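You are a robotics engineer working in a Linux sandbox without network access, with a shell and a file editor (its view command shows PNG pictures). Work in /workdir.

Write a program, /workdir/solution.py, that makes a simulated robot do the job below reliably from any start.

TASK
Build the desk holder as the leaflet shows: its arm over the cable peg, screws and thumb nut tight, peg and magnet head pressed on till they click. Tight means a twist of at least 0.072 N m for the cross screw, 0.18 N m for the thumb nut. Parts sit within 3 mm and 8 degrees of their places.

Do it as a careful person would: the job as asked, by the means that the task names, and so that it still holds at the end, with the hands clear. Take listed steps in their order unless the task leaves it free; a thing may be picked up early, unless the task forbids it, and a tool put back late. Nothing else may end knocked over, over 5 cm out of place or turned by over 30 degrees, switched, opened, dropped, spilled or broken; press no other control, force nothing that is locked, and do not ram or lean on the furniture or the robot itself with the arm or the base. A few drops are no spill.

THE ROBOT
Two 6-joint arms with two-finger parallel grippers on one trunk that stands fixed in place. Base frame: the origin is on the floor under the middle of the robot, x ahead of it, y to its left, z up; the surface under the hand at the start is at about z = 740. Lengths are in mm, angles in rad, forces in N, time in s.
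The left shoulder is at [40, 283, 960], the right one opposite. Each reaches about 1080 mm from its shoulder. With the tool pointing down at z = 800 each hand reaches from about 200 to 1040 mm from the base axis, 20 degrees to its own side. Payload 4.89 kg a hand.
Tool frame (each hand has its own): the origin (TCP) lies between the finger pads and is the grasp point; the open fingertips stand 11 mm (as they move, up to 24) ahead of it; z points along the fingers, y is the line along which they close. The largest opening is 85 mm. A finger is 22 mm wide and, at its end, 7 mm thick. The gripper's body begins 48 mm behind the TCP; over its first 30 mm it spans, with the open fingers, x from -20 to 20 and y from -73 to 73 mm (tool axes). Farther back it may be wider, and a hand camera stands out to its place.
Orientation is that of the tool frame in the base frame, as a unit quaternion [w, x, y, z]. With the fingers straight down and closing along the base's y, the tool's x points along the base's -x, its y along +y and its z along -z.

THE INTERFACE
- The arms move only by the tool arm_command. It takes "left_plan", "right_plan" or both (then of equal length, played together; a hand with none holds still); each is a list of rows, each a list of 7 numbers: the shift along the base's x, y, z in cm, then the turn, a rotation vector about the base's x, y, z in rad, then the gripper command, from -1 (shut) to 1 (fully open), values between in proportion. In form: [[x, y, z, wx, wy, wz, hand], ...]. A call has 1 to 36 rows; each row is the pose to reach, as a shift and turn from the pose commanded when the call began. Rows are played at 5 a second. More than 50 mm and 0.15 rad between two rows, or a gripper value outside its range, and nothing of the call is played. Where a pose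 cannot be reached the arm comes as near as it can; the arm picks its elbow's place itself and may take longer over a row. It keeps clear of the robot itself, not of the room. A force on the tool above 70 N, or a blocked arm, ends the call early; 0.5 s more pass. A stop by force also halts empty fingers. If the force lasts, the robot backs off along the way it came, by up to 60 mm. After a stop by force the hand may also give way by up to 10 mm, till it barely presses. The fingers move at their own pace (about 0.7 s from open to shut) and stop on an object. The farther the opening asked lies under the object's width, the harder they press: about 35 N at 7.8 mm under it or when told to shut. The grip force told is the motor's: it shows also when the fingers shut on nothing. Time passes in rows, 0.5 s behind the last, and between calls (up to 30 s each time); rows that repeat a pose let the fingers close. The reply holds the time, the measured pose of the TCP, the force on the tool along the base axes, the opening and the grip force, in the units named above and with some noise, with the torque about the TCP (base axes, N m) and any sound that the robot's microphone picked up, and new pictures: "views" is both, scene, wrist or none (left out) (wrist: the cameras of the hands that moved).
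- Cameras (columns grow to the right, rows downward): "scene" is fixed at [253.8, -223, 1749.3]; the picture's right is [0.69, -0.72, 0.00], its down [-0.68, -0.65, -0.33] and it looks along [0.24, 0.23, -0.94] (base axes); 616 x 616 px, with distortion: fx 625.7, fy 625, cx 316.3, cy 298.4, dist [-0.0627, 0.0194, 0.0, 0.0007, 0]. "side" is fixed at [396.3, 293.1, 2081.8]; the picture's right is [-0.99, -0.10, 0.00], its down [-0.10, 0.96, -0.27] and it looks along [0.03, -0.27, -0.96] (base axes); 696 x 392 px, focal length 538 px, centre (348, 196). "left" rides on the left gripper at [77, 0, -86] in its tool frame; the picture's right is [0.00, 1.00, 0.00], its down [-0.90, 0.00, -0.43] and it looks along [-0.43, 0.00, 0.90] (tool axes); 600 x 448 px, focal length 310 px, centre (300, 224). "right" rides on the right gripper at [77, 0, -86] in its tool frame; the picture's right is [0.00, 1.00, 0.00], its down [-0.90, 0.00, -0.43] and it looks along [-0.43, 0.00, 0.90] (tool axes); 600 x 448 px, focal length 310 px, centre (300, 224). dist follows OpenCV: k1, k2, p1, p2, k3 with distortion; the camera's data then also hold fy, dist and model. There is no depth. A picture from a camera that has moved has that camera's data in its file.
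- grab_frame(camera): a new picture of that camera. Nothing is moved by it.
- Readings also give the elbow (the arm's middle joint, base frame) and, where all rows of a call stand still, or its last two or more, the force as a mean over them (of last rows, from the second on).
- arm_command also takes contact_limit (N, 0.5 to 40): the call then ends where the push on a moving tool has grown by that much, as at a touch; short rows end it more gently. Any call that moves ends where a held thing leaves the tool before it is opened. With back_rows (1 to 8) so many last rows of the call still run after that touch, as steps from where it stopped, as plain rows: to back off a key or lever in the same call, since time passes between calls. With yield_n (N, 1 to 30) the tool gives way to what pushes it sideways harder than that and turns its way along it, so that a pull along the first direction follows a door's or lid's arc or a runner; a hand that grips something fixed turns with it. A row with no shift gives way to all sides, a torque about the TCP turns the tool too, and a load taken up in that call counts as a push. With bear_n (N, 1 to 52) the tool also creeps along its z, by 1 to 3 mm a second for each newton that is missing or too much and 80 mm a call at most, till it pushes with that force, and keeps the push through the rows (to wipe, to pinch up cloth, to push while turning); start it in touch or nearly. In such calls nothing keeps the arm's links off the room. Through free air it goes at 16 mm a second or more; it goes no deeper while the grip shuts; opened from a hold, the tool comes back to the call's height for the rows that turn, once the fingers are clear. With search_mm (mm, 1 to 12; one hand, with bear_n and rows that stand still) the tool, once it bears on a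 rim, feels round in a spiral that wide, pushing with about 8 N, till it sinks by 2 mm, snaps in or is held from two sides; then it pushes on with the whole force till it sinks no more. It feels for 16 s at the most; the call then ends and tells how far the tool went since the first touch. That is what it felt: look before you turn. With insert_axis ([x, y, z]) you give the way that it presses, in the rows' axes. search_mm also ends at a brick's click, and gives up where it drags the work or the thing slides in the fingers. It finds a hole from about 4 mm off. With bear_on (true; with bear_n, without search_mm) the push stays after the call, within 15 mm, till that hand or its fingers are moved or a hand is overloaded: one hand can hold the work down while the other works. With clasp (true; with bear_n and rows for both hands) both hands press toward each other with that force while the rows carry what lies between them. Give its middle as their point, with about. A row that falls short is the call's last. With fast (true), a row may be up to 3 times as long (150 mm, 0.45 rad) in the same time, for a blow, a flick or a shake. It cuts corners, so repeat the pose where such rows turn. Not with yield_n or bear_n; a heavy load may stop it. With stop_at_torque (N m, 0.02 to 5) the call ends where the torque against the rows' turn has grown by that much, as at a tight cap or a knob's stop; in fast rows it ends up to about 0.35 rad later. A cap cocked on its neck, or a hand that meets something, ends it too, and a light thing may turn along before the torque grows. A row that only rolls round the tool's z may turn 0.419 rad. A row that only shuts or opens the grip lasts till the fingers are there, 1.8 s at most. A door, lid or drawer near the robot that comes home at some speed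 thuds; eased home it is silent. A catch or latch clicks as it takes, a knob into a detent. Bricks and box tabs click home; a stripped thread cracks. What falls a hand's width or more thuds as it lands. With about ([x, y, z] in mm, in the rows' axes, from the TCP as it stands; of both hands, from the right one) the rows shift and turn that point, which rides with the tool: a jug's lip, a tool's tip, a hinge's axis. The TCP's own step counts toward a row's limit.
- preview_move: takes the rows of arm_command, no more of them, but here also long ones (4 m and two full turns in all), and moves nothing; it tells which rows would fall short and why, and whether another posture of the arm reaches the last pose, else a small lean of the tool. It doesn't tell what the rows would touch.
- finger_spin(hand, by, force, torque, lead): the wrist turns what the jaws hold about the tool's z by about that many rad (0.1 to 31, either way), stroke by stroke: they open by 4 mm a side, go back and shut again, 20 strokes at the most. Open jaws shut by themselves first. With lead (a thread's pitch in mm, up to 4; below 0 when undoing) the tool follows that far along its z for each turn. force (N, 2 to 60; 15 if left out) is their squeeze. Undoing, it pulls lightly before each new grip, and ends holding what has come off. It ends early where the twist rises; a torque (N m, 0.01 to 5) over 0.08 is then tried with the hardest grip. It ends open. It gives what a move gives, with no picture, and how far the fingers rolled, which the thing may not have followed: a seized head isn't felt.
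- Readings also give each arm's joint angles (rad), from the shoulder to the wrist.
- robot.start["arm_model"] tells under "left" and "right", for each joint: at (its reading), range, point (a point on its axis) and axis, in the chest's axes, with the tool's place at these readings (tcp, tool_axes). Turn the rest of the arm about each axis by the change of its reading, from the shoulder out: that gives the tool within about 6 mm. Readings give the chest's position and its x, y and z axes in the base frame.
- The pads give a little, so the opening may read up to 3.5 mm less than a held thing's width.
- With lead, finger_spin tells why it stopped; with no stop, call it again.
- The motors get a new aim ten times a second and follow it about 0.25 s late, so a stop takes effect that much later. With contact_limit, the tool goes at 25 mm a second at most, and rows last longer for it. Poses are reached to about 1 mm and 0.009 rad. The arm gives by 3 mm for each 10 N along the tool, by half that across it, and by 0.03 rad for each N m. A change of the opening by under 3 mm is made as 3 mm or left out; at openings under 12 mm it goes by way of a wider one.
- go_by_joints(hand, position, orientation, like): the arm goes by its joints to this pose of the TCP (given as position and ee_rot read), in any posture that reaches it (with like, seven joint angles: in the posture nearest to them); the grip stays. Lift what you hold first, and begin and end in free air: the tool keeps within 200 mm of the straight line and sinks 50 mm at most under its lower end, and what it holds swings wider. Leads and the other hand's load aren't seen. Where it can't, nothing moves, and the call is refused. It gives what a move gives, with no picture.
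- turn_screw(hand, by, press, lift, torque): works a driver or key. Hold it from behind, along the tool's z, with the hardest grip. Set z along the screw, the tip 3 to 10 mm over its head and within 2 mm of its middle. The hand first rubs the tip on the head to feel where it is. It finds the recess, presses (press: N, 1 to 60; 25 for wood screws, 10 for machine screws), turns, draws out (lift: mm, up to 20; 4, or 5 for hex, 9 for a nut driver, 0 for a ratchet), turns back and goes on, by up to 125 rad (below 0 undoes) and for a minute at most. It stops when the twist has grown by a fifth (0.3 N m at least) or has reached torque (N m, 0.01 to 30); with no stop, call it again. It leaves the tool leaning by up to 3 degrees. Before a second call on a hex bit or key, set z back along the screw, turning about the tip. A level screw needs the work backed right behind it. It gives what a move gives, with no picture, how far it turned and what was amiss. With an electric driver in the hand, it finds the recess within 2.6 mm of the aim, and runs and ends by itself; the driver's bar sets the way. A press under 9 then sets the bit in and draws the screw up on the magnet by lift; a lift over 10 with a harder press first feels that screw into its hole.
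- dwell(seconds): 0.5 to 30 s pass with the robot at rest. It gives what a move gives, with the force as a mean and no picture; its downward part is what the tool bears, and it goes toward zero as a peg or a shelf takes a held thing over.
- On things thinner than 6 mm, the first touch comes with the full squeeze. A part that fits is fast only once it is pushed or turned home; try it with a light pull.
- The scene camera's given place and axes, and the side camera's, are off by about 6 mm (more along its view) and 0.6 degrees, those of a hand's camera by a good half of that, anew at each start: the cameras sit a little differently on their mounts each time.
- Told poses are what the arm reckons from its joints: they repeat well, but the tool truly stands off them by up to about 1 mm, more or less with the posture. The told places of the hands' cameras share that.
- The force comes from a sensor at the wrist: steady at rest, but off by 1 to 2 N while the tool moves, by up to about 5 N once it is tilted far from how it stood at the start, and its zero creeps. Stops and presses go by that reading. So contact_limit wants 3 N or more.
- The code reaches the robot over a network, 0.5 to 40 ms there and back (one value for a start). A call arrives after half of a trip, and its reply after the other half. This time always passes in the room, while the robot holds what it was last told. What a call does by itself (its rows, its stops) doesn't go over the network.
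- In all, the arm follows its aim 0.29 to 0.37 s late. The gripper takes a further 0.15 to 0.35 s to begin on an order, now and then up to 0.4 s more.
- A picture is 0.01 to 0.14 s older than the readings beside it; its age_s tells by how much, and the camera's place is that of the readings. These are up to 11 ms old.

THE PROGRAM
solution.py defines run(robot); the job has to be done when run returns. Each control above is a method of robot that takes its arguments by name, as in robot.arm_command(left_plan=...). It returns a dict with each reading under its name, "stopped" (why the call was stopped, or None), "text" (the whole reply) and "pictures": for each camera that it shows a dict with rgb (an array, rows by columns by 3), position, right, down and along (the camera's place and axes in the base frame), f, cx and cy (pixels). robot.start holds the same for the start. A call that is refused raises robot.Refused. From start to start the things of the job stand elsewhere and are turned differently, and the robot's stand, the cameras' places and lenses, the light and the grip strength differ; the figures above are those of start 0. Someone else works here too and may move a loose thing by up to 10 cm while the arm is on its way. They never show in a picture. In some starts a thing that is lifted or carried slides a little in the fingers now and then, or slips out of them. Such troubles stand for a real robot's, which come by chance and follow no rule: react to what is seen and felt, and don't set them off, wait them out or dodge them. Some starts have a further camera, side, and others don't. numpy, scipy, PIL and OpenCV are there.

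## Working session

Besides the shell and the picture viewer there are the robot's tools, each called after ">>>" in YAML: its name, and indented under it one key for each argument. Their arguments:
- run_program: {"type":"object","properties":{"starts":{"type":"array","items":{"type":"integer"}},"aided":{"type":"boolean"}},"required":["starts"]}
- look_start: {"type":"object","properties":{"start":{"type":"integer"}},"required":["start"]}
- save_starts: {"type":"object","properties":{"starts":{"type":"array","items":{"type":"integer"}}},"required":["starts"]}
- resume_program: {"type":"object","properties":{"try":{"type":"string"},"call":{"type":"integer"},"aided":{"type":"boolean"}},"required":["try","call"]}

Start 0 reads:
t: 0.0
left_position: [626.4, 201.6, 1075.3]
left_ee_rot: [0.0, 0.0, 1.0, -0.001]
left_ft_force: [-0.2, -0.2, -0.1]
left_torque: [0.03, -0.02, 0.0]
left_gripper_width: 85.1
left_finger_force: 0.0
left_joint angles: [0.145, 0.248, 0.0, 1.464, 1.712, 1.569, 0.145]
left_elbow: [161.9, 397.9, 1372.0]
right_position: [651.7, -273.3, 1014.4]
right_ee_rot: [0.0, 0.0, 1.0, 0.0]
right_ft_force: [-0.1, 0.2, -0.1]
right_torque: [-0.01, -0.01, 0.0]
right_gripper_width: 85.1
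right_finger_force: 0.0
right_joint angles: [0.021, 0.283, 0.0, 1.576, 1.859, 1.571, 0.021]
right_elbow: [178.2, -410.1, 1368.0]
chest position: [0.1, -0.1, 959.9]
chest axes: [[1.0, 0.0, 0.0], [0.0, 1.0, 0.0], [0.0, 0.0, 1.0]]
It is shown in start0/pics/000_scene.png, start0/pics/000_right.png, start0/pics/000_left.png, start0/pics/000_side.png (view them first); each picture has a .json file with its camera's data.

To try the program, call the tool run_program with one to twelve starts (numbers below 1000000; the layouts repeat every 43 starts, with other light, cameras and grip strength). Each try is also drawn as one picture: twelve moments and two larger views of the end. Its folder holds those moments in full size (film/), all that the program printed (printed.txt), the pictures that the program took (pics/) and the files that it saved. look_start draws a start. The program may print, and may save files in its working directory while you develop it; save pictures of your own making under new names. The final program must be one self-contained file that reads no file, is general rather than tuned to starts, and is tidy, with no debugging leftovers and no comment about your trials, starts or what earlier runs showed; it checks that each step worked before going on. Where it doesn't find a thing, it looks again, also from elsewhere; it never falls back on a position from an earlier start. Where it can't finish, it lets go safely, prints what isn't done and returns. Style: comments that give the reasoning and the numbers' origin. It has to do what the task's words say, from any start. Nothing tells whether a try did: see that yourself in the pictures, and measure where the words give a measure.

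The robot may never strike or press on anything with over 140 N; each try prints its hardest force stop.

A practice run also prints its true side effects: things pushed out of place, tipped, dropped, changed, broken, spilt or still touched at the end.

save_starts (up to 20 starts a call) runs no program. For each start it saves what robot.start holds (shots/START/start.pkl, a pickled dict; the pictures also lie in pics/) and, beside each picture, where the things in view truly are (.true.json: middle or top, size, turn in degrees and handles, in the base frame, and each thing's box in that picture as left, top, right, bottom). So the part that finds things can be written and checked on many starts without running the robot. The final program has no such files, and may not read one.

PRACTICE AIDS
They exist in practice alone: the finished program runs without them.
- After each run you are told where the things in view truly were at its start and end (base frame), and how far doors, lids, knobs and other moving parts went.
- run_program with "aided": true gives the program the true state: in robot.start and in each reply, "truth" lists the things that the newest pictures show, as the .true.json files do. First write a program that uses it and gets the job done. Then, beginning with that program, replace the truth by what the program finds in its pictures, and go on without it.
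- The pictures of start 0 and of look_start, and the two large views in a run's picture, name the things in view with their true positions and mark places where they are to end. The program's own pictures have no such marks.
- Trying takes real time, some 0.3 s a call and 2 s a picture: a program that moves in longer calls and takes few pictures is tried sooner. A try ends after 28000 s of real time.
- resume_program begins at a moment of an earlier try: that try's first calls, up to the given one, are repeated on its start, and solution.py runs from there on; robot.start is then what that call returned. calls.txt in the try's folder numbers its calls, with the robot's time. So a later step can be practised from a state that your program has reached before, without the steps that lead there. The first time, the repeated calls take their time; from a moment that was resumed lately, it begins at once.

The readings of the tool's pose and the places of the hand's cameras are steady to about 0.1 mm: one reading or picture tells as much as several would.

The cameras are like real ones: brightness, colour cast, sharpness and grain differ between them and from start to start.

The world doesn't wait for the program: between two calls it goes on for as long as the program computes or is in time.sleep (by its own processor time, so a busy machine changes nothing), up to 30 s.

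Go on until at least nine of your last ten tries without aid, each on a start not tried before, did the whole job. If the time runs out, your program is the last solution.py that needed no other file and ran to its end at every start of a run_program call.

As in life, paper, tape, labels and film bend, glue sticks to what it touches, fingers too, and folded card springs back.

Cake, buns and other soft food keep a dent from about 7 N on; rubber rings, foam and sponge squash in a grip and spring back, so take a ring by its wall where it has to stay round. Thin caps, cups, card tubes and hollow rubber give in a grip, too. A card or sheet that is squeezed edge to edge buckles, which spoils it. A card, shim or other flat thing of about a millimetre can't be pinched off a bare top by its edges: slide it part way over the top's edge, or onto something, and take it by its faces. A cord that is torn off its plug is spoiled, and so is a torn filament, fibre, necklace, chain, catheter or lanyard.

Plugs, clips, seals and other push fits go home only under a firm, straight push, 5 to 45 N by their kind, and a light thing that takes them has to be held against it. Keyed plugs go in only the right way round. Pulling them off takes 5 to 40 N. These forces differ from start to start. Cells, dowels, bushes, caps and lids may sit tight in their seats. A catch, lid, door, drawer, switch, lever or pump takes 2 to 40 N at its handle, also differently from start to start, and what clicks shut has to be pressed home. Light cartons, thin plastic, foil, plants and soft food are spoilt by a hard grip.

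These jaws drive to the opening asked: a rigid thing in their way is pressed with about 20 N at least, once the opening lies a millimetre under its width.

```bash
cd /workdir; ls -laR . | head -50; cat start0/pics/*.json; nproc; free -g
```

```text
.:
total 16
drwxr-xr-x  4 agent agent 4096 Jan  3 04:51 .
drwxr-xr-x 22 root  root  4096 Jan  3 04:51 ..
drwxr-xr-x  2 agent agent 4096 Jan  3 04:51 pics
drwxr-xr-x  3 agent agent 4096 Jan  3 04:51 start0

./pics:
total 8
drwxr-xr-x 2 agent agent 4096 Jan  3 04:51 .
drwxr-xr-x 4 agent agent 4096 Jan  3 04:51 ..

./start0:
total 12
drwxr-xr-x 3 agent agent 4096 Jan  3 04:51 .
drwxr-xr-x 4 agent agent 4096 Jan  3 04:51 ..
drwxr-xr-x 2 agent agent 4096 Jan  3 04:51 pics

./start0/pics:
total 1668
drwxr-xr-x 2 agent agent   4096 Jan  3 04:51 .
drwxr-xr-x 3 agent agent   4096 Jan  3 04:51 ..
-rw-r--r-- 1 agent agent    189 Jan  1  1970 000_left.json
-rw-r--r-- 1 agent agent 375021 Jan  1  1970 000_left.png
-rw-r--r-- 1 agent agent    188 Jan  1  1970 000_right.json
-rw-r--r-- 1 agent agent 348107 Jan  1  1970 000_right.png
-rw-r--r-- 1 agent agent    268 Jan  1  1970 000_scene.json
-rw-r--r-- 1 agent agent 564960 Jan  1  1970 000_scene.png
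-rw-r--r-- 1 agent agent    197 Jan  1  1970 000_side.json
-rw-r--r-- 1 agent agent 389634 Jan  1  1970 000_side.png
{"position": [549.8, 203.2, 1162.9], "right": [-0.0014, 1.0, 0.0002], "down": [0.9028, 0.0012, 0.43], "along": [0.43, 0.0007, -0.9028], "f": 309.6, "cx": 300.0, "cy": 224.0, "age_s": 0.037}{"position": [575.5, -274.0, 1100.4], "right": [-0.0013, 1.0, 0.0006], "down": [0.9028, 0.001, 0.43], "along": [0.43, 0.0011, -0.9028], "f": 309.6, "cx": 300.0, "cy": 224.0, "age_s": 0.02}{"position": [253.8, -223.0, 1749.3], "right": [0.693, -0.7209, 0.0], "down": [-0.68, -0.6537, -0.332], "along": [0.2394, 0.2301, -0.9433], "f": 625.7, "cx": 316.3, "cy": 298.4, "fy": 625.0, "dist": [-0.0627, 0.0194, 0.0, 0.0007, 0], "model": "radial", "age_s": 0.072}{"position": [396.3, 293.1, 2081.8], "right": [-0.9945, -0.1048, 0.0], "down": [-0.1008, 0.9569, -0.2723], "along": [0.0285, -0.2708, -0.9622], "f": 538.5, "cx": 348.0, "cy": 196.0, "age_s": 0.125}2
               total        used        free      shared  buff/cache   available
Mem:               3           0           3           0           0           3
Swap:              0           0           0
```

View /workdir/start0/pics/000_scene.png

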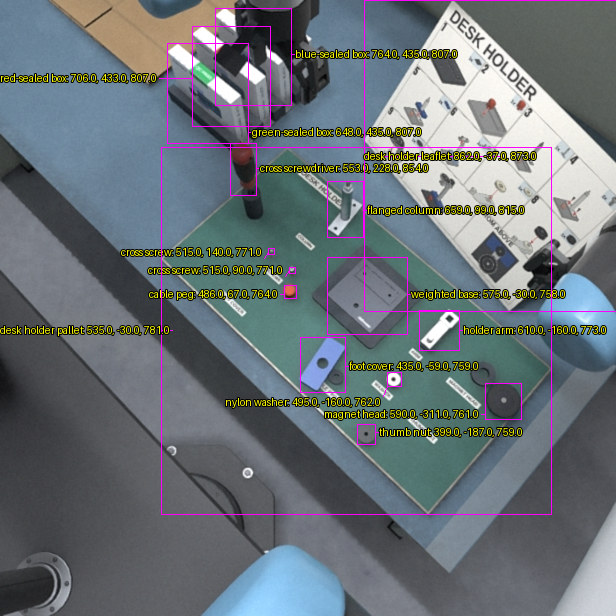

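View /workdir/start0/pics/000_right.png

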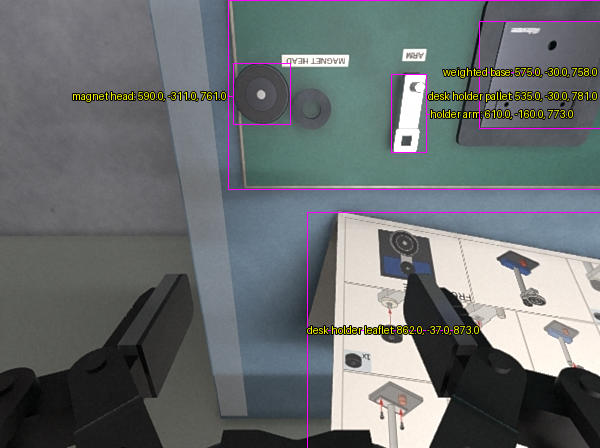

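View /workdir/start0/pics/000_left.png

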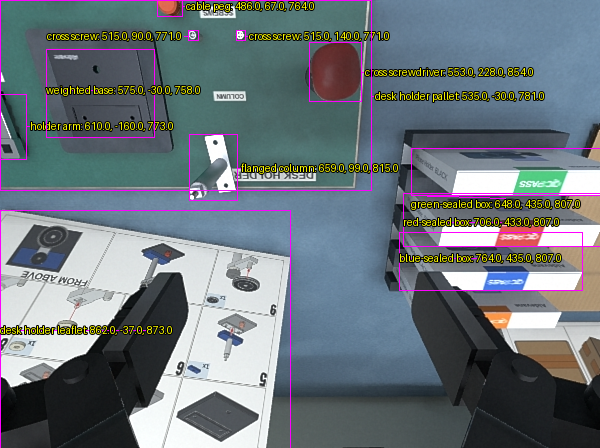

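View /workdir/start0/pics/000_side.png

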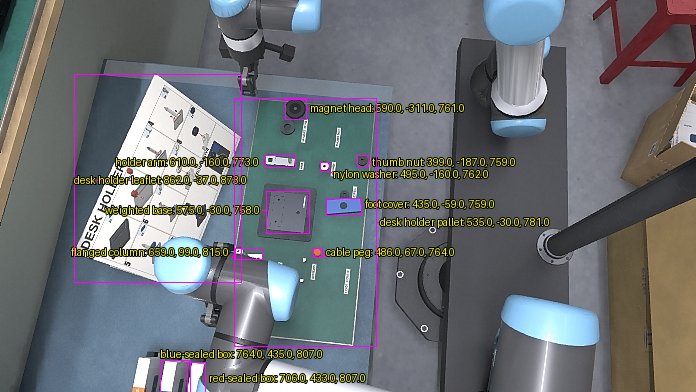

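>>> save_starts:
  starts: [0,1,2,3,4,5,6,7,8,9,10,11,12,13,14,15,16,17,18,19]

```text
shots/0: start.pkl, pics/000_scene.true.json, pics/000_right.true.json, pics/000_left.true.json, pics/000_side.true.json
shots/1: start.pkl, pics/000_scene.true.json, pics/000_right.true.json, pics/000_left.true.json, pics/000_side.true.json
shots/2: start.pkl, pics/000_scene.true.json, pics/000_right.true.json, pics/000_left.true.json, pics/000_side.true.json
shots/3: start.pkl, pics/000_scene.true.json, pics/000_right.true.json, pics/000_left.true.json, pics/000_side.true.json
shots/4: start.pkl, pics/000_scene.true.json, pics/000_right.true.json, pics/000_left.true.json, pics/000_side.true.json
shots/5: start.pkl, pics/000_scene.true.json, pics/000_right.true.json, pics/000_left.true.json, pics/000_side.true.json
shots/6: start.pkl, pics/000_scene.true.json, pics/000_right.true.json, pics/000_left.true.json, pics/000_side.true.json
shots/7: start.pkl, pics/000_scene.true.json, pics/000_right.true.json, pics/000_left.true.json, pics/000_side.true.json
shots/8: start.pkl, pics/000_scene.true.json, pics/000_right.true.json, pics/000_left.true.json, pics/000_side.true.json
shots/9: start.pkl, pics/000_scene.true.json, pics/000_right.true.json, pics/000_left.true.json, pics/000_side.true.json
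shots/10: start.pkl, pics/000_scene.true.json, pics/000_right.true.json, pics/000_left.true.json, pics/000_side.true.json
shots/11: start.pkl, pics/000_scene.true.json, pics/000_right.true.json, pics/000_left.true.json, pics/000_side.true.json
shots/12: start.pkl, pics/000_scene.true.json, pics/000_right.true.json, pics/000_left.true.json, pics/000_side.true.json
shots/13: start.pkl, pics/000_scene.true.json, pics/000_right.true.json, pics/000_left.true.json, pics/000_side.true.json
shots/14: start.pkl, pics/000_scene.true.json, pics/000_right.true.json, pics/000_left.true.json, pics/000_side.true.json
shots/15: start.pkl, pics/000_scene.true.json, pics/000_right.true.json, pics/000_left.true.json, pics/000_side.true.json
shots/16: start.pkl, pics/000_scene.true.json, pics/000_right.true.json, pics/000_left.true.json, pics/000_side.true.json
shots/17: start.pkl, pics/000_scene.true.json, pics/000_right.true.json, pics/000_left.true.json, pics/000_side.true.json
shots/18: start.pkl, pics/000_scene.true.json, pics/000_right.true.json, pics/000_left.true.json, pics/000_side.true.json
shots/19: start.pkl, pics/000_scene.true.json, pics/000_right.true.json, pics/000_left.true.json, pics/000_side.true.json
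```

```bash
cd /workdir; ls shots shots/0 shots/0/pics pics | head -80; python3 -c "import cv2,scipy,numpy;print(cv2.__version__,scipy.__version__,numpy.__version__)"; pip list 2>/dev/null
```

```text
pics:

shots:
0
1
10
11
12
13
14
15
16
17
18
19
2
3
4
5
6
7
8
9

shots/0:
pics
start.pkl

shots/0/pics:
000_left.json
000_left.png
000_left.true.json
000_right.json
000_right.png
000_right.true.json
000_scene.json
000_scene.png
000_scene.true.json
000_side.json
000_side.png
000_side.true.json
4.12.0 1.16.1 2.3.5
```

```bash
cd /workdir; cat shots/0/pics/000_scene.true.json; echo; python3 -c "
import pickle
d=pickle.load(open('shots/0/start.pkl','rb'))
for k,v in d.items():
    if k!='pictures': print(k,repr(v)[:3000])
print({k:(v if k!='rgb' else v.shape) for k,v in d['pictures']['scene'].items()})
"; python3 -V; python3 -c "help('modules')" 2>/dev/null | tr -s ' \n' ' ' | head -c 5000; which gcc g++ cc
```

```text
{"time_s": 0.0, "things": [{"name": "flanged column", "centre": [659.0, 99.0, 815.0], "size": [76.0, 24.0, 126.0], "yaw": -173.0, "tilt": 0, "foot_top_z": [752.0, 878.0], "box": [327, 181, 363, 237]}, {"name": "foot cover", "centre": [435.0, -59.0, 759.0], "size": [87.0, 35.0, 14.0], "yaw": 11.0, "tilt": 0, "foot_top_z": [752.0, 766.0], "box": [300, 337, 345, 392]}, {"name": "holder arm", "centre": [610.0, -160.0, 773.0], "size": [24.0, 75.0, 26.0], "yaw": -90.0, "tilt": 0, "foot_top_z": [760.0, 786.0], "box": [419, 310, 459, 350]}, {"name": "nylon washer", "centre": [495.0, -160.0, 762.0], "size": [22.0, 22.0, 4.0], "yaw": -90.0, "tilt": 0, "foot_top_z": [760.0, 764.0], "box": [387, 372, 401, 386]}, {"name": "cross screw", "centre": [515.0, 140.0, 771.0], "size": [9.0, 9.0, 14.0], "yaw": -90.0, "tilt": 0, "foot_top_z": [764.0, 778.0], "box": [268, 248, 274,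 254]}, {"name": "cross screw", "centre": [515.0, 90.0, 771.0], "size": [9.0, 9.0, 14.0], "yaw": -90.0, "tilt": 0, "foot_top_z": [764.0, 778.0], "box": [289, 267, 295, 273]}, {"name": "thumb nut", "centre": [399.0, -187.0, 759.0], "size": [28.0, 28.0, 14.0], "yaw": -175.0, "tilt": 0, "foot_top_z": [752.0, 766.0], "box": [357, 424, 375, 444]}, {"name": "magnet head", "centre": [590.0, -311.0, 761.0], "size": [56.0, 56.0, 18.0], "yaw": 150.0, "tilt": 0, "foot_top_z": [752.0, 769.0], "box": [485, 383, 521, 419]}, {"name": "cable peg", "centre": [486.0, 67.0, 764.0], "size": [20.0, 20.0, 24.0], "yaw": 83.0, "tilt": 0, "foot_top_z": [752.0, 776.0], "box": [284, 285, 296, 298]}, {"name": "cross screwdriver", "centre": [553.0, 228.0, 854.0], "size": [204.0, 34.0, 31.0], "yaw": 81.0, "tilt": 87, "foot_top_z": [751.0, 957.0], "handles": [[553.0, 225.0, 911.0]], "box": [230, 143, 256, 195]}, {"name": "green-sealed box", "centre": [648.0, 435.0, 807.0], "size": [165.0, 25.0, 126.0], "yaw": -90.0, "tilt": 0, "foot_top_z": [744.0, 870.0], "box": [167, 43, 248, 143]}, {"name": "weighted base", "centre": [575.0, -30.0, 758.0], "size": [100.0, 96.0, 12.0], "yaw": -90.0, "tilt": 0, "foot_top_z": [752.0, 764.0], "box": [327, 257, 407, 334]}, {"name": "red-sealed box", "centre": [706.0, 433.0, 807.0], "size": [165.0, 25.0, 126.0], "yaw": -90.0, "tilt": 0, "foot_top_z": [744.0, 870.0], "box": [192, 26, 270, 126]}, {"name": "desk holder leaflet", "centre": [862.0, -37.0, 873.0], "size": [420.0, 193.0, 265.0], "yaw": -101.0, "tilt": 0, "foot_top_z": [740.0, 1005.0], "box": [364, 0, 638, 311]}, {"name": "blue-sealed box", "centre": [764.0, 435.0, 807.0], "size": [165.0, 25.0, 126.0], "yaw": -90.0, "tilt": 0, "foot_top_z": [744.0, 870.0], "box": [215, 8, 291, 105]}, {"name": "desk holder pallet",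 "centre": [535.0, -30.0, 781.0], "size": [620.0, 320.0, 82.0], "yaw": -90.0, "tilt": 0, "foot_top_z": [740.0, 822.0], "box": [161, 147, 551, 514]}]}
stopped None
text 't: 0.0\nleft_position: [626.4, 201.6, 1075.3]\nleft_ee_rot: [0.0, 0.0, 1.0, -0.001]\nleft_ft_force: [-0.2, -0.2, -0.1]\nleft_torque: [0.03, -0.02, 0.0]\nleft_gripper_width: 85.1\nleft_finger_force: 0.0\nleft_joint angles: [0.145, 0.248, 0.0, 1.464, 1.712, 1.569, 0.145]\nleft_elbow: [161.9, 397.9, 1372.0]\nright_position: [651.7, -273.3, 1014.4]\nright_ee_rot: [0.0, 0.0, 1.0, 0.0]\nright_ft_force: [-0.1, 0.2, -0.1]\nright_torque: [-0.01, -0.01, 0.0]\nright_gripper_width: 85.1\nright_finger_force: 0.0\nright_joint angles: [0.021, 0.283, 0.0, 1.576, 1.859, 1.571, 0.021]\nright_elbow: [178.2, -410.1, 1368.0]\nchest position: [0.1, -0.1, 959.9]\nchest axes: [[1.0, 0.0, 0.0], [0.0, 1.0, 0.0], [0.0, 0.0, 1.0]]'
t 0.0
left_position [626.4, 201.6, 1075.3]
left_ee_rot [0.0, 0.0, 1.0, -0.001]
left_ft_force [-0.2, -0.2, -0.1]
left_torque [0.03, -0.02, 0.0]
left_gripper_width 85.1
left_finger_force 0.0
left_joint angles [0.145, 0.248, 0.0, 1.464, 1.712, 1.569, 0.145]
left_elbow [161.9, 397.9, 1372.0]
right_position [651.7, -273.3, 1014.4]
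right_ee_rot [0.0, 0.0, 1.0, 0.0]
right_ft_force [-0.1, 0.2, -0.1]
right_torque [-0.01, -0.01, 0.0]
right_gripper_width 85.1
right_finger_force 0.0
right_joint angles [0.021, 0.283, 0.0, 1.576, 1.859, 1.571, 0.021]
right_elbow [178.2, -410.1, 1368.0]
chest position [0.1, -0.1, 959.9]
chest axes [[1.0, 0.0, 0.0], [0.0, 1.0, 0.0], [0.0, 0.0, 1.0]]
arm_model {'left': {'at': [0.14521, 0.24714, 0.00017, 1.46416, 1.7113, 1.56992, 0.14539], 'range': [[-2.96706, 2.96706], [-1.65806, 1.95477], [0.0, 0.0], [0.03491, 2.86234], [-1.15192, 4.76475], [-2.96706, 2.96706], [-3.05433, 3.05433]], 'point': [[60.0, 420.0, 0.0], [40.0, 283.5, 0.0], [40.0, 283.5, 0.0], [161.9, 398.0, 412.1], [545.9, 341.9, 357.2], [527.6, 216.2, 357.2], [626.5, 201.7, 257.2]], 'axis': [[0.0, 0.0, -1.0], [0.1446, 0.9895, 0.0], [0.0, 0.0, 0.0], [0.1446, 0.9895, 0.0], [-0.1446, -0.9895, 0.0], [0.9895, -0.1446, 0.0], [0.0001, 0.0009, 1.0]], 'slides': [False, False, False, False, False, False, False], 'tcp': [626.5, 201.6, 115.1], 'tool_axes': [[-1.0, -0.0003, 0.0001], [-0.0003, 1.0, -0.0009], [-0.0001, -0.0009, -1.0]]}, 'right': {'at': [0.02164, 0.28292, 0.0, 1.57621, 1.85947, 1.57115, 0.02129], 'range': [[-2.96706, 2.96706], [-1.65806, 1.95477], [0.0, 0.0], [0.03491, 2.86234], [-1.15192, 4.76475], [-2.96706, 2.96706], [-3.05433, 3.05433]], 'point': [[60.0, -420.0, 0.0], [57.0, -282.0, 0.0], [57.0, -282.0, 0.0], [178.5, -410.4, 408.1], [554.2, -402.3, 296.6], [551.5, -275.3, 296.6], [651.4, -273.2, 196.6]], 'axis': [[0.0, 0.0, 1.0], [-0.0217, 0.9998, 0.0], [0.0, 0.0, 0.0], [-0.0217, 0.9998, 0.0], [0.0217, -0.9998, 0.0], [-0.9998, -0.0217, -0.0001], [0.0001, -0.0003, -1.0]], 'slides': [False, False, False, False, False, False, False], 'tcp': [651.5, -273.2, 54.5], 'tool_axes': [[-1.0, -0.0003, -0.0001], [-0.0003,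 1.0, -0.0003], [0.0001, -0.0003, -1.0]]}}
{'position': array([ 253.8, -223. , 1749.3]), 'right': array([ 0.693 , -0.7209,  0.    ]), 'down': array([-0.68  , -0.6537, -0.332 ]), 'along': array([ 0.2394,  0.2301, -0.9433]), 'f': 625.7, 'cx': 316.3, 'cy': 298.4, 'fy': 625.0, 'dist': array([-0.0627,  0.0194,  0.    ,  0.0007,  0.    ]), 'model': 'radial', 'age_s': 0.072, 'rgb': (616, 616, 3)}
Python 3.13.15
 Please wait a moment while I gather a list of all available modules... OpenGL _stat fcntl readline PIL _statistics filecmp reprlib __future__ _string fileinput resource __hello__ _strptime fnmatch rlcompleter __phello__ _struct fractions robot_link _abc _suggestions fsspec runpy _aix_support _symtable ftplib sched _android_support _sysconfig functools scipy _apple_support _sysconfigdata__linux_x86_64-linux-gnu gc secrets _ast _testbuffer genericpath select _asyncio _testcapi getopt selectors _bisect _testclinic getpass shelve _blake2 _testclinic_limited gettext shlex _bz2 _testexternalinspection glfw shutil _codecs _testimportmultiple glob signal _codecs_cn _testinternalcapi graphlib site _codecs_hk _testlimitedcapi grp smtplib _codecs_iso2022 _testmultiphase gzip socket _codecs_jp _testsinglephase hashlib socketserver _codecs_kr _thread heapq sqlite3 _codecs_tw _threading_local hmac sre_compile _collections _tokenize html sre_constants _collections_abc _tracemalloc http sre_parse _colorize _typing idlelib ssl _compat_pickle _uuid imaplib stat _compression _warnings importlib statistics _contextvars _weakref importlib_resources string _csv _weakrefset inspect stringprep _ctypes _xxtestfuzz io struct _ctypes_test _zoneinfo ipaddress subprocess _curses abc itertools symtable _curses_panel absl json sys _datetime antigravity keyword sysconfig _dbm argparse linecache syslog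 _decimal array locale tabnanny _elementtree ast logging tarfile _functools asyncio lzma tempfile _gdbm atexit mailbox termios _hashlib base64 marshal test _heapq bdb math textwrap _imp binascii mimetypes this _interpchannels bisect mmap threading _interpqueues builtins modulefinder time _interpreters bz2 mujoco timeit _io cProfile multiprocessing tkinter _ios_support calendar netrc token _json cmath ntpath tokenize _locale cmd nturl2path tomllib _lsprof code numbers trace _lzma codecs numpy traceback _markupbase codeop opcode tracemalloc _md5 collections operator tty _multibytecodec colorsys optparse turtle _multiprocessing compileall os turtledemo _opcode concurrent pathlib types _opcode_metadata configparser pdb typing _operator contextlib pickle typing_extensions _osx_support contextvars pickletools unicodedata _pickle copy pkgutil unittest _posixshmem copyreg platform urllib _posixsubprocess csv plistlib uuid _py_abc ctypes poplib venv _pydatetime curses posix warnings _pydecimal cv2 posixpath wave _pyio dataclasses pprint weakref _pylong datetime profile webbrowser _pyrepl dbm pstats wsgiref _queue decimal pty xml _random difflib pwd xmlrpc _sha1 dis py_compile xxlimited _sha2 doctest pyclbr xxlimited_35 _sha3 email pydoc xxsubtype _signal encodings pydoc_data zipapp _sitebuiltins ensurepip pyexpat zipfile _socket enum queue zipimport _sqlite3 errno quopri zipp _sre etils random zlib _ssl faulthandler re zoneinfo Enter any module name to get more help. Or, type "modules spam" to search for modules whose name or summary contain the string "spam". which: no gcc in (/usr/local/sbin:/usr/local/bin:/usr/sbin:/usr/bin:/sbin:/bin)
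which: no g++ in (/usr/local/sbin:/usr/local/bin:/usr/sbin:/usr/bin:/sbin:/bin)
which: no cc in (/usr/local/sbin:/usr/local/bin:/usr/sbin:/usr/bin:/sbin:/bin)
```

```bash
cd /workdir; mkdir -p v; python3 -c "
from PIL import Image
for b in range(2):
    W=Image.new('RGB',(616*3,616*2))
    for i in range(6):
        W.paste(Image.open(f'shots/{b*6+i}/pics/000_scene.png'),((i%3)*616,(i//3)*616))
    W.save(f'v/m{b}.png')
"
```

```text
(no output)
```

View /workdir/v/m0.png

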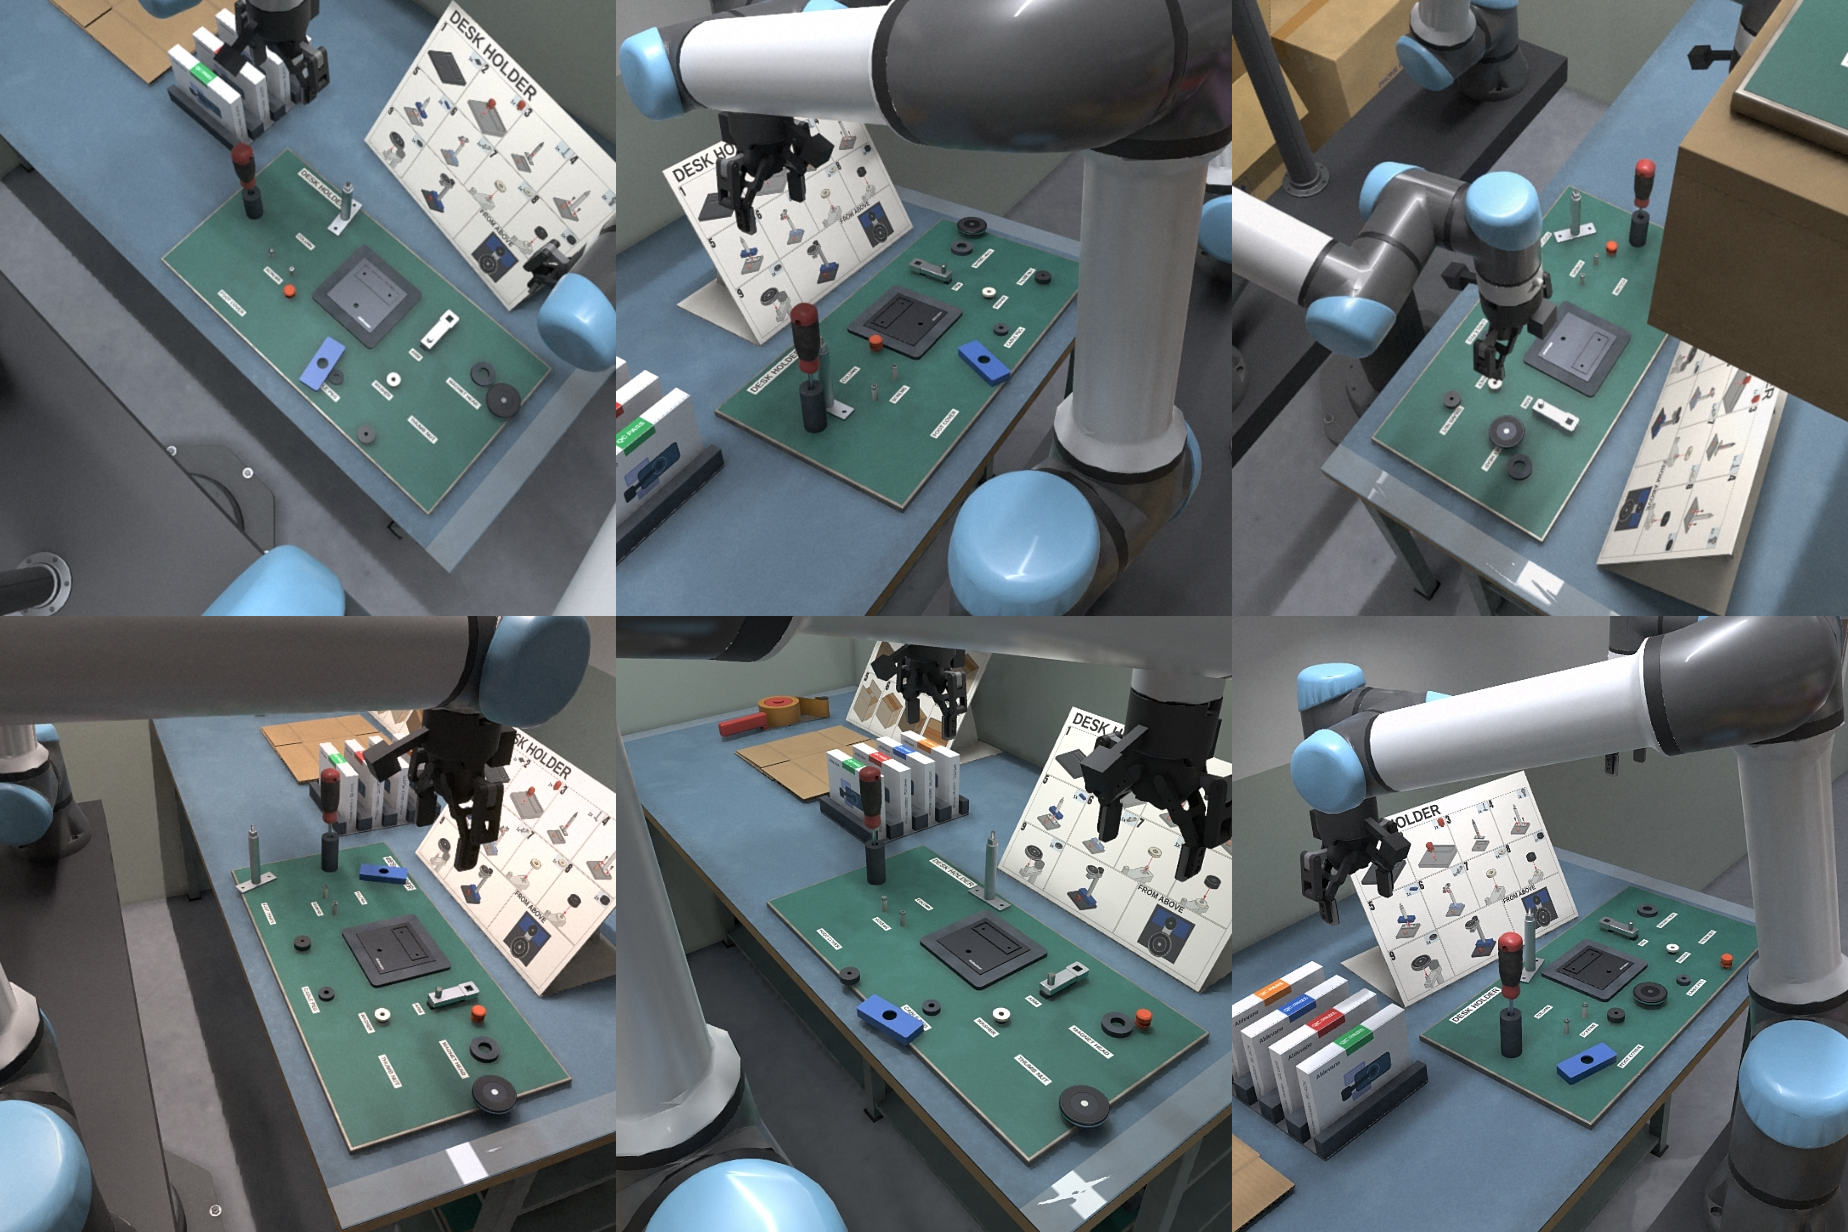

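>>> save_starts:
  starts: [20,21,22,23,24,25,26,27,28,29,30,31,32,33,34,35,36,37,38,39]

```text
shots/20: start.pkl, pics/000_scene.true.json, pics/000_right.true.json, pics/000_left.true.json, pics/000_side.true.json
shots/21: start.pkl, pics/000_scene.true.json, pics/000_right.true.json, pics/000_left.true.json, pics/000_side.true.json
shots/22: start.pkl, pics/000_scene.true.json, pics/000_right.true.json, pics/000_left.true.json, pics/000_side.true.json
shots/23: start.pkl, pics/000_scene.true.json, pics/000_right.true.json, pics/000_left.true.json, pics/000_side.true.json
shots/24: start.pkl, pics/000_scene.true.json, pics/000_right.true.json, pics/000_left.true.json, pics/000_side.true.json
shots/25: start.pkl, pics/000_scene.true.json, pics/000_right.true.json, pics/000_left.true.json, pics/000_side.true.json
shots/26: start.pkl, pics/000_scene.true.json, pics/000_right.true.json, pics/000_left.true.json, pics/000_side.true.json
shots/27: start.pkl, pics/000_scene.true.json, pics/000_right.true.json, pics/000_left.true.json, pics/000_side.true.json
shots/28: start.pkl, pics/000_scene.true.json, pics/000_right.true.json, pics/000_left.true.json, pics/000_side.true.json
shots/29: start.pkl, pics/000_scene.true.json, pics/000_right.true.json, pics/000_left.true.json, pics/000_side.true.json
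shots/30: start.pkl, pics/000_scene.true.json, pics/000_right.true.json, pics/000_left.true.json, pics/000_side.true.json
shots/31: start.pkl, pics/000_scene.true.json, pics/000_right.true.json, pics/000_left.true.json, pics/000_side.true.json
shots/32: start.pkl, pics/000_scene.true.json, pics/000_right.true.json, pics/000_left.true.json, pics/000_side.true.json
shots/33: start.pkl, pics/000_scene.true.json, pics/000_right.true.json, pics/000_left.true.json, pics/000_side.true.json
shots/34: start.pkl, pics/000_scene.true.json, pics/000_right.true.json, pics/000_left.true.json, pics/000_side.true.json
shots/35: start.pkl, pics/000_scene.true.json, pics/000_right.true.json, pics/000_left.true.json, pics/000_side.true.json
shots/36: start.pkl, pics/000_scene.true.json, pics/000_right.true.json, pics/000_left.true.json, pics/000_side.true.json
shots/37: start.pkl, pics/000_scene.true.json, pics/000_right.true.json, pics/000_left.true.json, pics/000_side.true.json
shots/38: start.pkl, pics/000_scene.true.json, pics/000_right.true.json, pics/000_left.true.json, pics/000_side.true.json
shots/39: start.pkl, pics/000_scene.true.json, pics/000_right.true.json, pics/000_left.true.json, pics/000_side.true.json
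```

```bash
cd /workdir; cat > tab.py <<'E'
import json,glob,pickle,numpy as np
def truth(s):
    T={}
    for f in glob.glob(f'shots/{s}/pics/*.true.json'):
        for t in json.load(open(f))['things']:
            k=t['name']
            if k=='cross screw':
                T.setdefault(k,[])
                if not any(t['centre']==u['centre'] for u in T[k]): T[k].append(t)
            else: T[k]=t
    return T
if __name__=='__main__':
  names=set()
  for s in range(40):
    T=truth(s); names|=set(T)
    d=pickle.load(open(f'shots/{s}/start.pkl','rb'))
    P=T['desk holder pallet']; a=np.radians(P['yaw']+90); R=np.array([[np.cos(a),-np.sin(a)],[np.sin(a),np.cos(a)]])
    def rel(t):
        q=R.T@(np.array(t['centre'][:2])-P['centre'][:2]); return '(%4d %4d %3d y%4d t%d)'%(q[0],q[1],t['centre'][2]-P['foot_top_z'][0],(t['yaw']-P['yaw']-90+180)%360-180,t['tilt'])
    print(s,P['centre'],P['yaw'],P['foot_top_z'],P['size'],list(d['pictures']),d['left_position'],d['right_position'],d['chest position'])
    print('    ',' '.join(k.split()[-1]+rel(T[k]) for k in ['flanged column','foot cover','thumb nut','magnet head','cable peg'] if k in T))
    print('    ',' '.join(k.split()[-1]+rel(T[k]) for k in ['weighted base','holder arm','nylon washer','cross screwdriver','desk holder leaflet'] if k in T),[rel(t) for t in T.get('cross screw',[])])
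  print(names)
E
python3 tab.py
```

```text
0 [535.0, -30.0, 781.0] -90.0 [740.0, 822.0] [620.0, 320.0, 82.0] ['scene', 'right', 'left', 'side'] [626.4, 201.6, 1075.3] [651.7, -273.3, 1014.4] [0.1, -0.1, 959.9]
     column( 124  129  75 y-173 t0) cover(-100  -29  19 y  11 t0) nut(-136 -157  19 y-175 t0) head(  55 -281  21 y 150 t0) peg( -49   97  24 y  83 t0)
     base(  40    0  18 y -90 t0) arm(  75 -130  33 y -90 t0) washer( -40 -130  22 y -90 t0) screwdriver(  18  258 114 y  81 t87) leaflet( 327   -7 133 y-101 t0) ['( -20  170  31 y -90 t0)', '( -20  120  31 y -90 t0)']
1 [435.0, -30.0, 781.0] -90.0 [740.0, 822.0] [620.0, 320.0, 82.0] ['scene', 'right', 'left', 'side'] [533.6, 171.9, 1044.1] [677.1, -246.9, 1049.8] [-0.0, 0.0, 959.9]
     column(  28  217  75 y-180 t0) cover(-117   27  19 y 156 t0) nut( -97 -218  19 y-107 t0) head(  85 -293  21 y  34 t0) peg(  40   82  24 y-130 t0)
     base(  40    0  18 y -90 t0) arm(  75 -130  33 y -90 t0) washer( -40 -130  22 y -90 t0) screwdriver(  18  258 114 y  81 t87) leaflet( 296  -51 133 y -92 t0) ['( -20  170  31 y -90 t0)', '( -20  120  31 y -90 t0)']
2 [485.0, -30.0, 781.0] -90.0 [740.0, 822.0] [620.0, 320.0, 82.0] ['scene', 'right', 'left', 'side'] [639.3, 231.4, 1092.8] [523.5, -200.8, 1012.2] [0.0, -0.0, 960.0]
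     column( -87  210  75 y  49 t0) cover(-114   49  19 y  67 t0) nut( -83 -191  19 y 121 t0) head(  24 -194  21 y -30 t0) peg(  -8  206  24 y  14 t0)
     base(  40    0  18 y -90 t0) arm(  75 -130  33 y -90 t0) washer( -40 -130  22 y -90 t0) screwdriver(  18  258 114 y  81 t87) leaflet( 306  -73 133 y -81 t0) ['( -20  120  31 y -90 t0)']
3 [535.0, -30.0, 781.0] -90.0 [740.0, 822.0] [620.0, 320.0, 82.0] ['scene', 'right', 'left', 'side'] [582.5, 212.7, 1089.8] [520.7, -208.3, 1085.3] [-0.0, -0.0, 959.9]
     column(-126  249  75 y  19 t0) cover( 105  194  19 y 151 t0) nut(-100   55  19 y 113 t0) head(  39 -303  21 y-146 t0) peg(  89 -177  24 y -64 t0)
     base(  40    0  18 y -90 t0) arm(  75 -130  33 y -90 t0) washer( -40 -130  22 y -90 t0) screwdriver(  18  258 114 y  81 t87) leaflet( 303   51 133 y -89 t0) ['( -20  170  31 y -90 t0)', '( -20  120  31 y -90 t0)']Traceback (most recent call last):
  File "/workdir/tab.py", line 17, in <module>
    P=T['desk holder pallet']; a=np.radians(P['yaw']+90); R=np.array([[np.cos(a),-np.sin(a)],[np.sin(a),np.cos(a)]])
      ~^^^^^^^^^^^^^^^^^^^^^^
KeyError: 'desk holder pallet'
```

```bash
cd /workdir; python3 - <<'E'
s=open('tab.py').read()
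s=s.replace("P=T['desk holder pallet'];","B=T['weighted base']; P=T.get('desk holder pallet',dict(centre=[B['centre'][0]-40,B['centre'][1],0],yaw=B['yaw'],foot_top_z=[B['foot_top_z'][0]-12,0],size=0));")
s=s.replace("P['foot_top_z'],P['size'],list(d['pictures']),","P['foot_top_z'],len(d['pictures']),").replace(",d['chest position'])",")")
s=s.replace("""    print('    ',' '.join(k.split()[-1]+rel(T[k]) for k in ['weighted base','holder arm','nylon washer','cross screwdriver','desk holder leaflet'] if k in T),[rel(t) for t in T.get('cross screw',[])])""","""    for k in ['weighted base','holder arm','nylon washer','cross screwdriver','desk holder leaflet','green-sealed box']:
        if k in T: fx.setdefault(k,set()).add(rel(T[k]))""").replace("  names=set()","  names=set(); fx={}").replace("print(names)","print(names); print(fx)")
open('tab.py','w').write(s)
E
python3 tab.py
```

```text
0 [535.0, -30.0, 781.0] -90.0 [740.0, 822.0] 4 [626.4, 201.6, 1075.3] [651.7, -273.3, 1014.4]
     column( 124  129  75 y-173 t0) cover(-100  -29  19 y  11 t0) nut(-136 -157  19 y-175 t0) head(  55 -281  21 y 150 t0) peg( -49   97  24 y  83 t0)
1 [435.0, -30.0, 781.0] -90.0 [740.0, 822.0] 4 [533.6, 171.9, 1044.1] [677.1, -246.9, 1049.8]
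     column(  28  217  75 y-180 t0) cover(-117   27  19 y 156 t0) nut( -97 -218  19 y-107 t0) head(  85 -293  21 y  34 t0) peg(  40   82  24 y-130 t0)
2 [485.0, -30.0, 781.0] -90.0 [740.0, 822.0] 4 [639.3, 231.4, 1092.8] [523.5, -200.8, 1012.2]
     column( -87  210  75 y  49 t0) cover(-114   49  19 y  67 t0) nut( -83 -191  19 y 121 t0) head(  24 -194  21 y -30 t0) peg(  -8  206  24 y  14 t0)
3 [535.0, -30.0, 781.0] -90.0 [740.0, 822.0] 4 [582.5, 212.7, 1089.8] [520.7, -208.3, 1085.3]
     column(-126  249  75 y  19 t0) cover( 105  194  19 y 151 t0) nut(-100   55  19 y 113 t0) head(  39 -303  21 y-146 t0) peg(  89 -177  24 y -64 t0)
4 [535.0, -30.0, 0] -90.0 [740.0, 0] 4 [653.3, 204.0, 1010.4] [531.9, -299.6, 1058.0]
     column( 133   94  75 y  93 t0) cover(-158  -48  19 y -76 t0) nut(-155   55  19 y  64 t0) head( -68 -300  21 y  12 t0) peg(  96 -249  24 y-133 t0)
5 [485.0, 70.0, 0] -90.0 [740.0, 0] 4 [643.6, 460.2, 1022.4] [586.1, -101.3, 1067.9]
     column( 128   69  75 y -75 t0) cover( -90  217  19 y-107 t0) nut( -64   97  19 y 110 t0) head( -80   19  21 y  83 t0) peg(-139 -143  24 y -36 t0)
6 [585.0, 20.0, 781.0] -90.0 [740.0, 822.0] 4 [626.9, 181.2, 1010.3] [633.1, -269.8, 1091.4]
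     column(  81  191  75 y  -5 t0) cover(-115   53  19 y  86 t0) nut(  93 -205  19 y  36 t0) head( 144 -297  21 y  49 t0) peg(  27 -298  24 y 137 t0)
7 [585.0, -30.0, 781.0] -90.0 [740.0, 822.0] 4 [603.0, 143.2, 1055.0] [490.9, -369.3, 1051.5]
     column( 159 -172  75 y  81 t0) cover(-127 -172  19 y-166 t0) nut(-139  -44  19 y-177 t0) head(  46 -320  16 y-110 t36) peg( -77 -295  24 y -75 t0)
8 [435.0, 70.0, 781.0] -90.0 [740.0, 822.0] 4 [537.6, 259.3, 1030.4] [655.6, -193.7, 1025.4]
     column(  98  197  75 y 122 t0) cover(  81  114  19 y 162 t0) nut( -53  -73  19 y  31 t0) head( -59 -305  21 y-136 t0) peg(  60 -165  24 y  96 t0)Traceback (most recent call last):
  File "/workdir/tab.py", line 17, in <module>
    B=T['weighted base']; P=T.get('desk holder pallet',dict(centre=[B['centre'][0]-40,B['centre'][1],0],yaw=B['yaw'],foot_top_z=[B['foot_top_z'][0]-12,0],size=0)); a=np.radians(P['yaw']+90); R=np.array([[np.cos(a),-np.sin(a)],[np.sin(a),np.cos(a)]])
      ~^^^^^^^^^^^^^^^^^
KeyError: 'weighted base'
```

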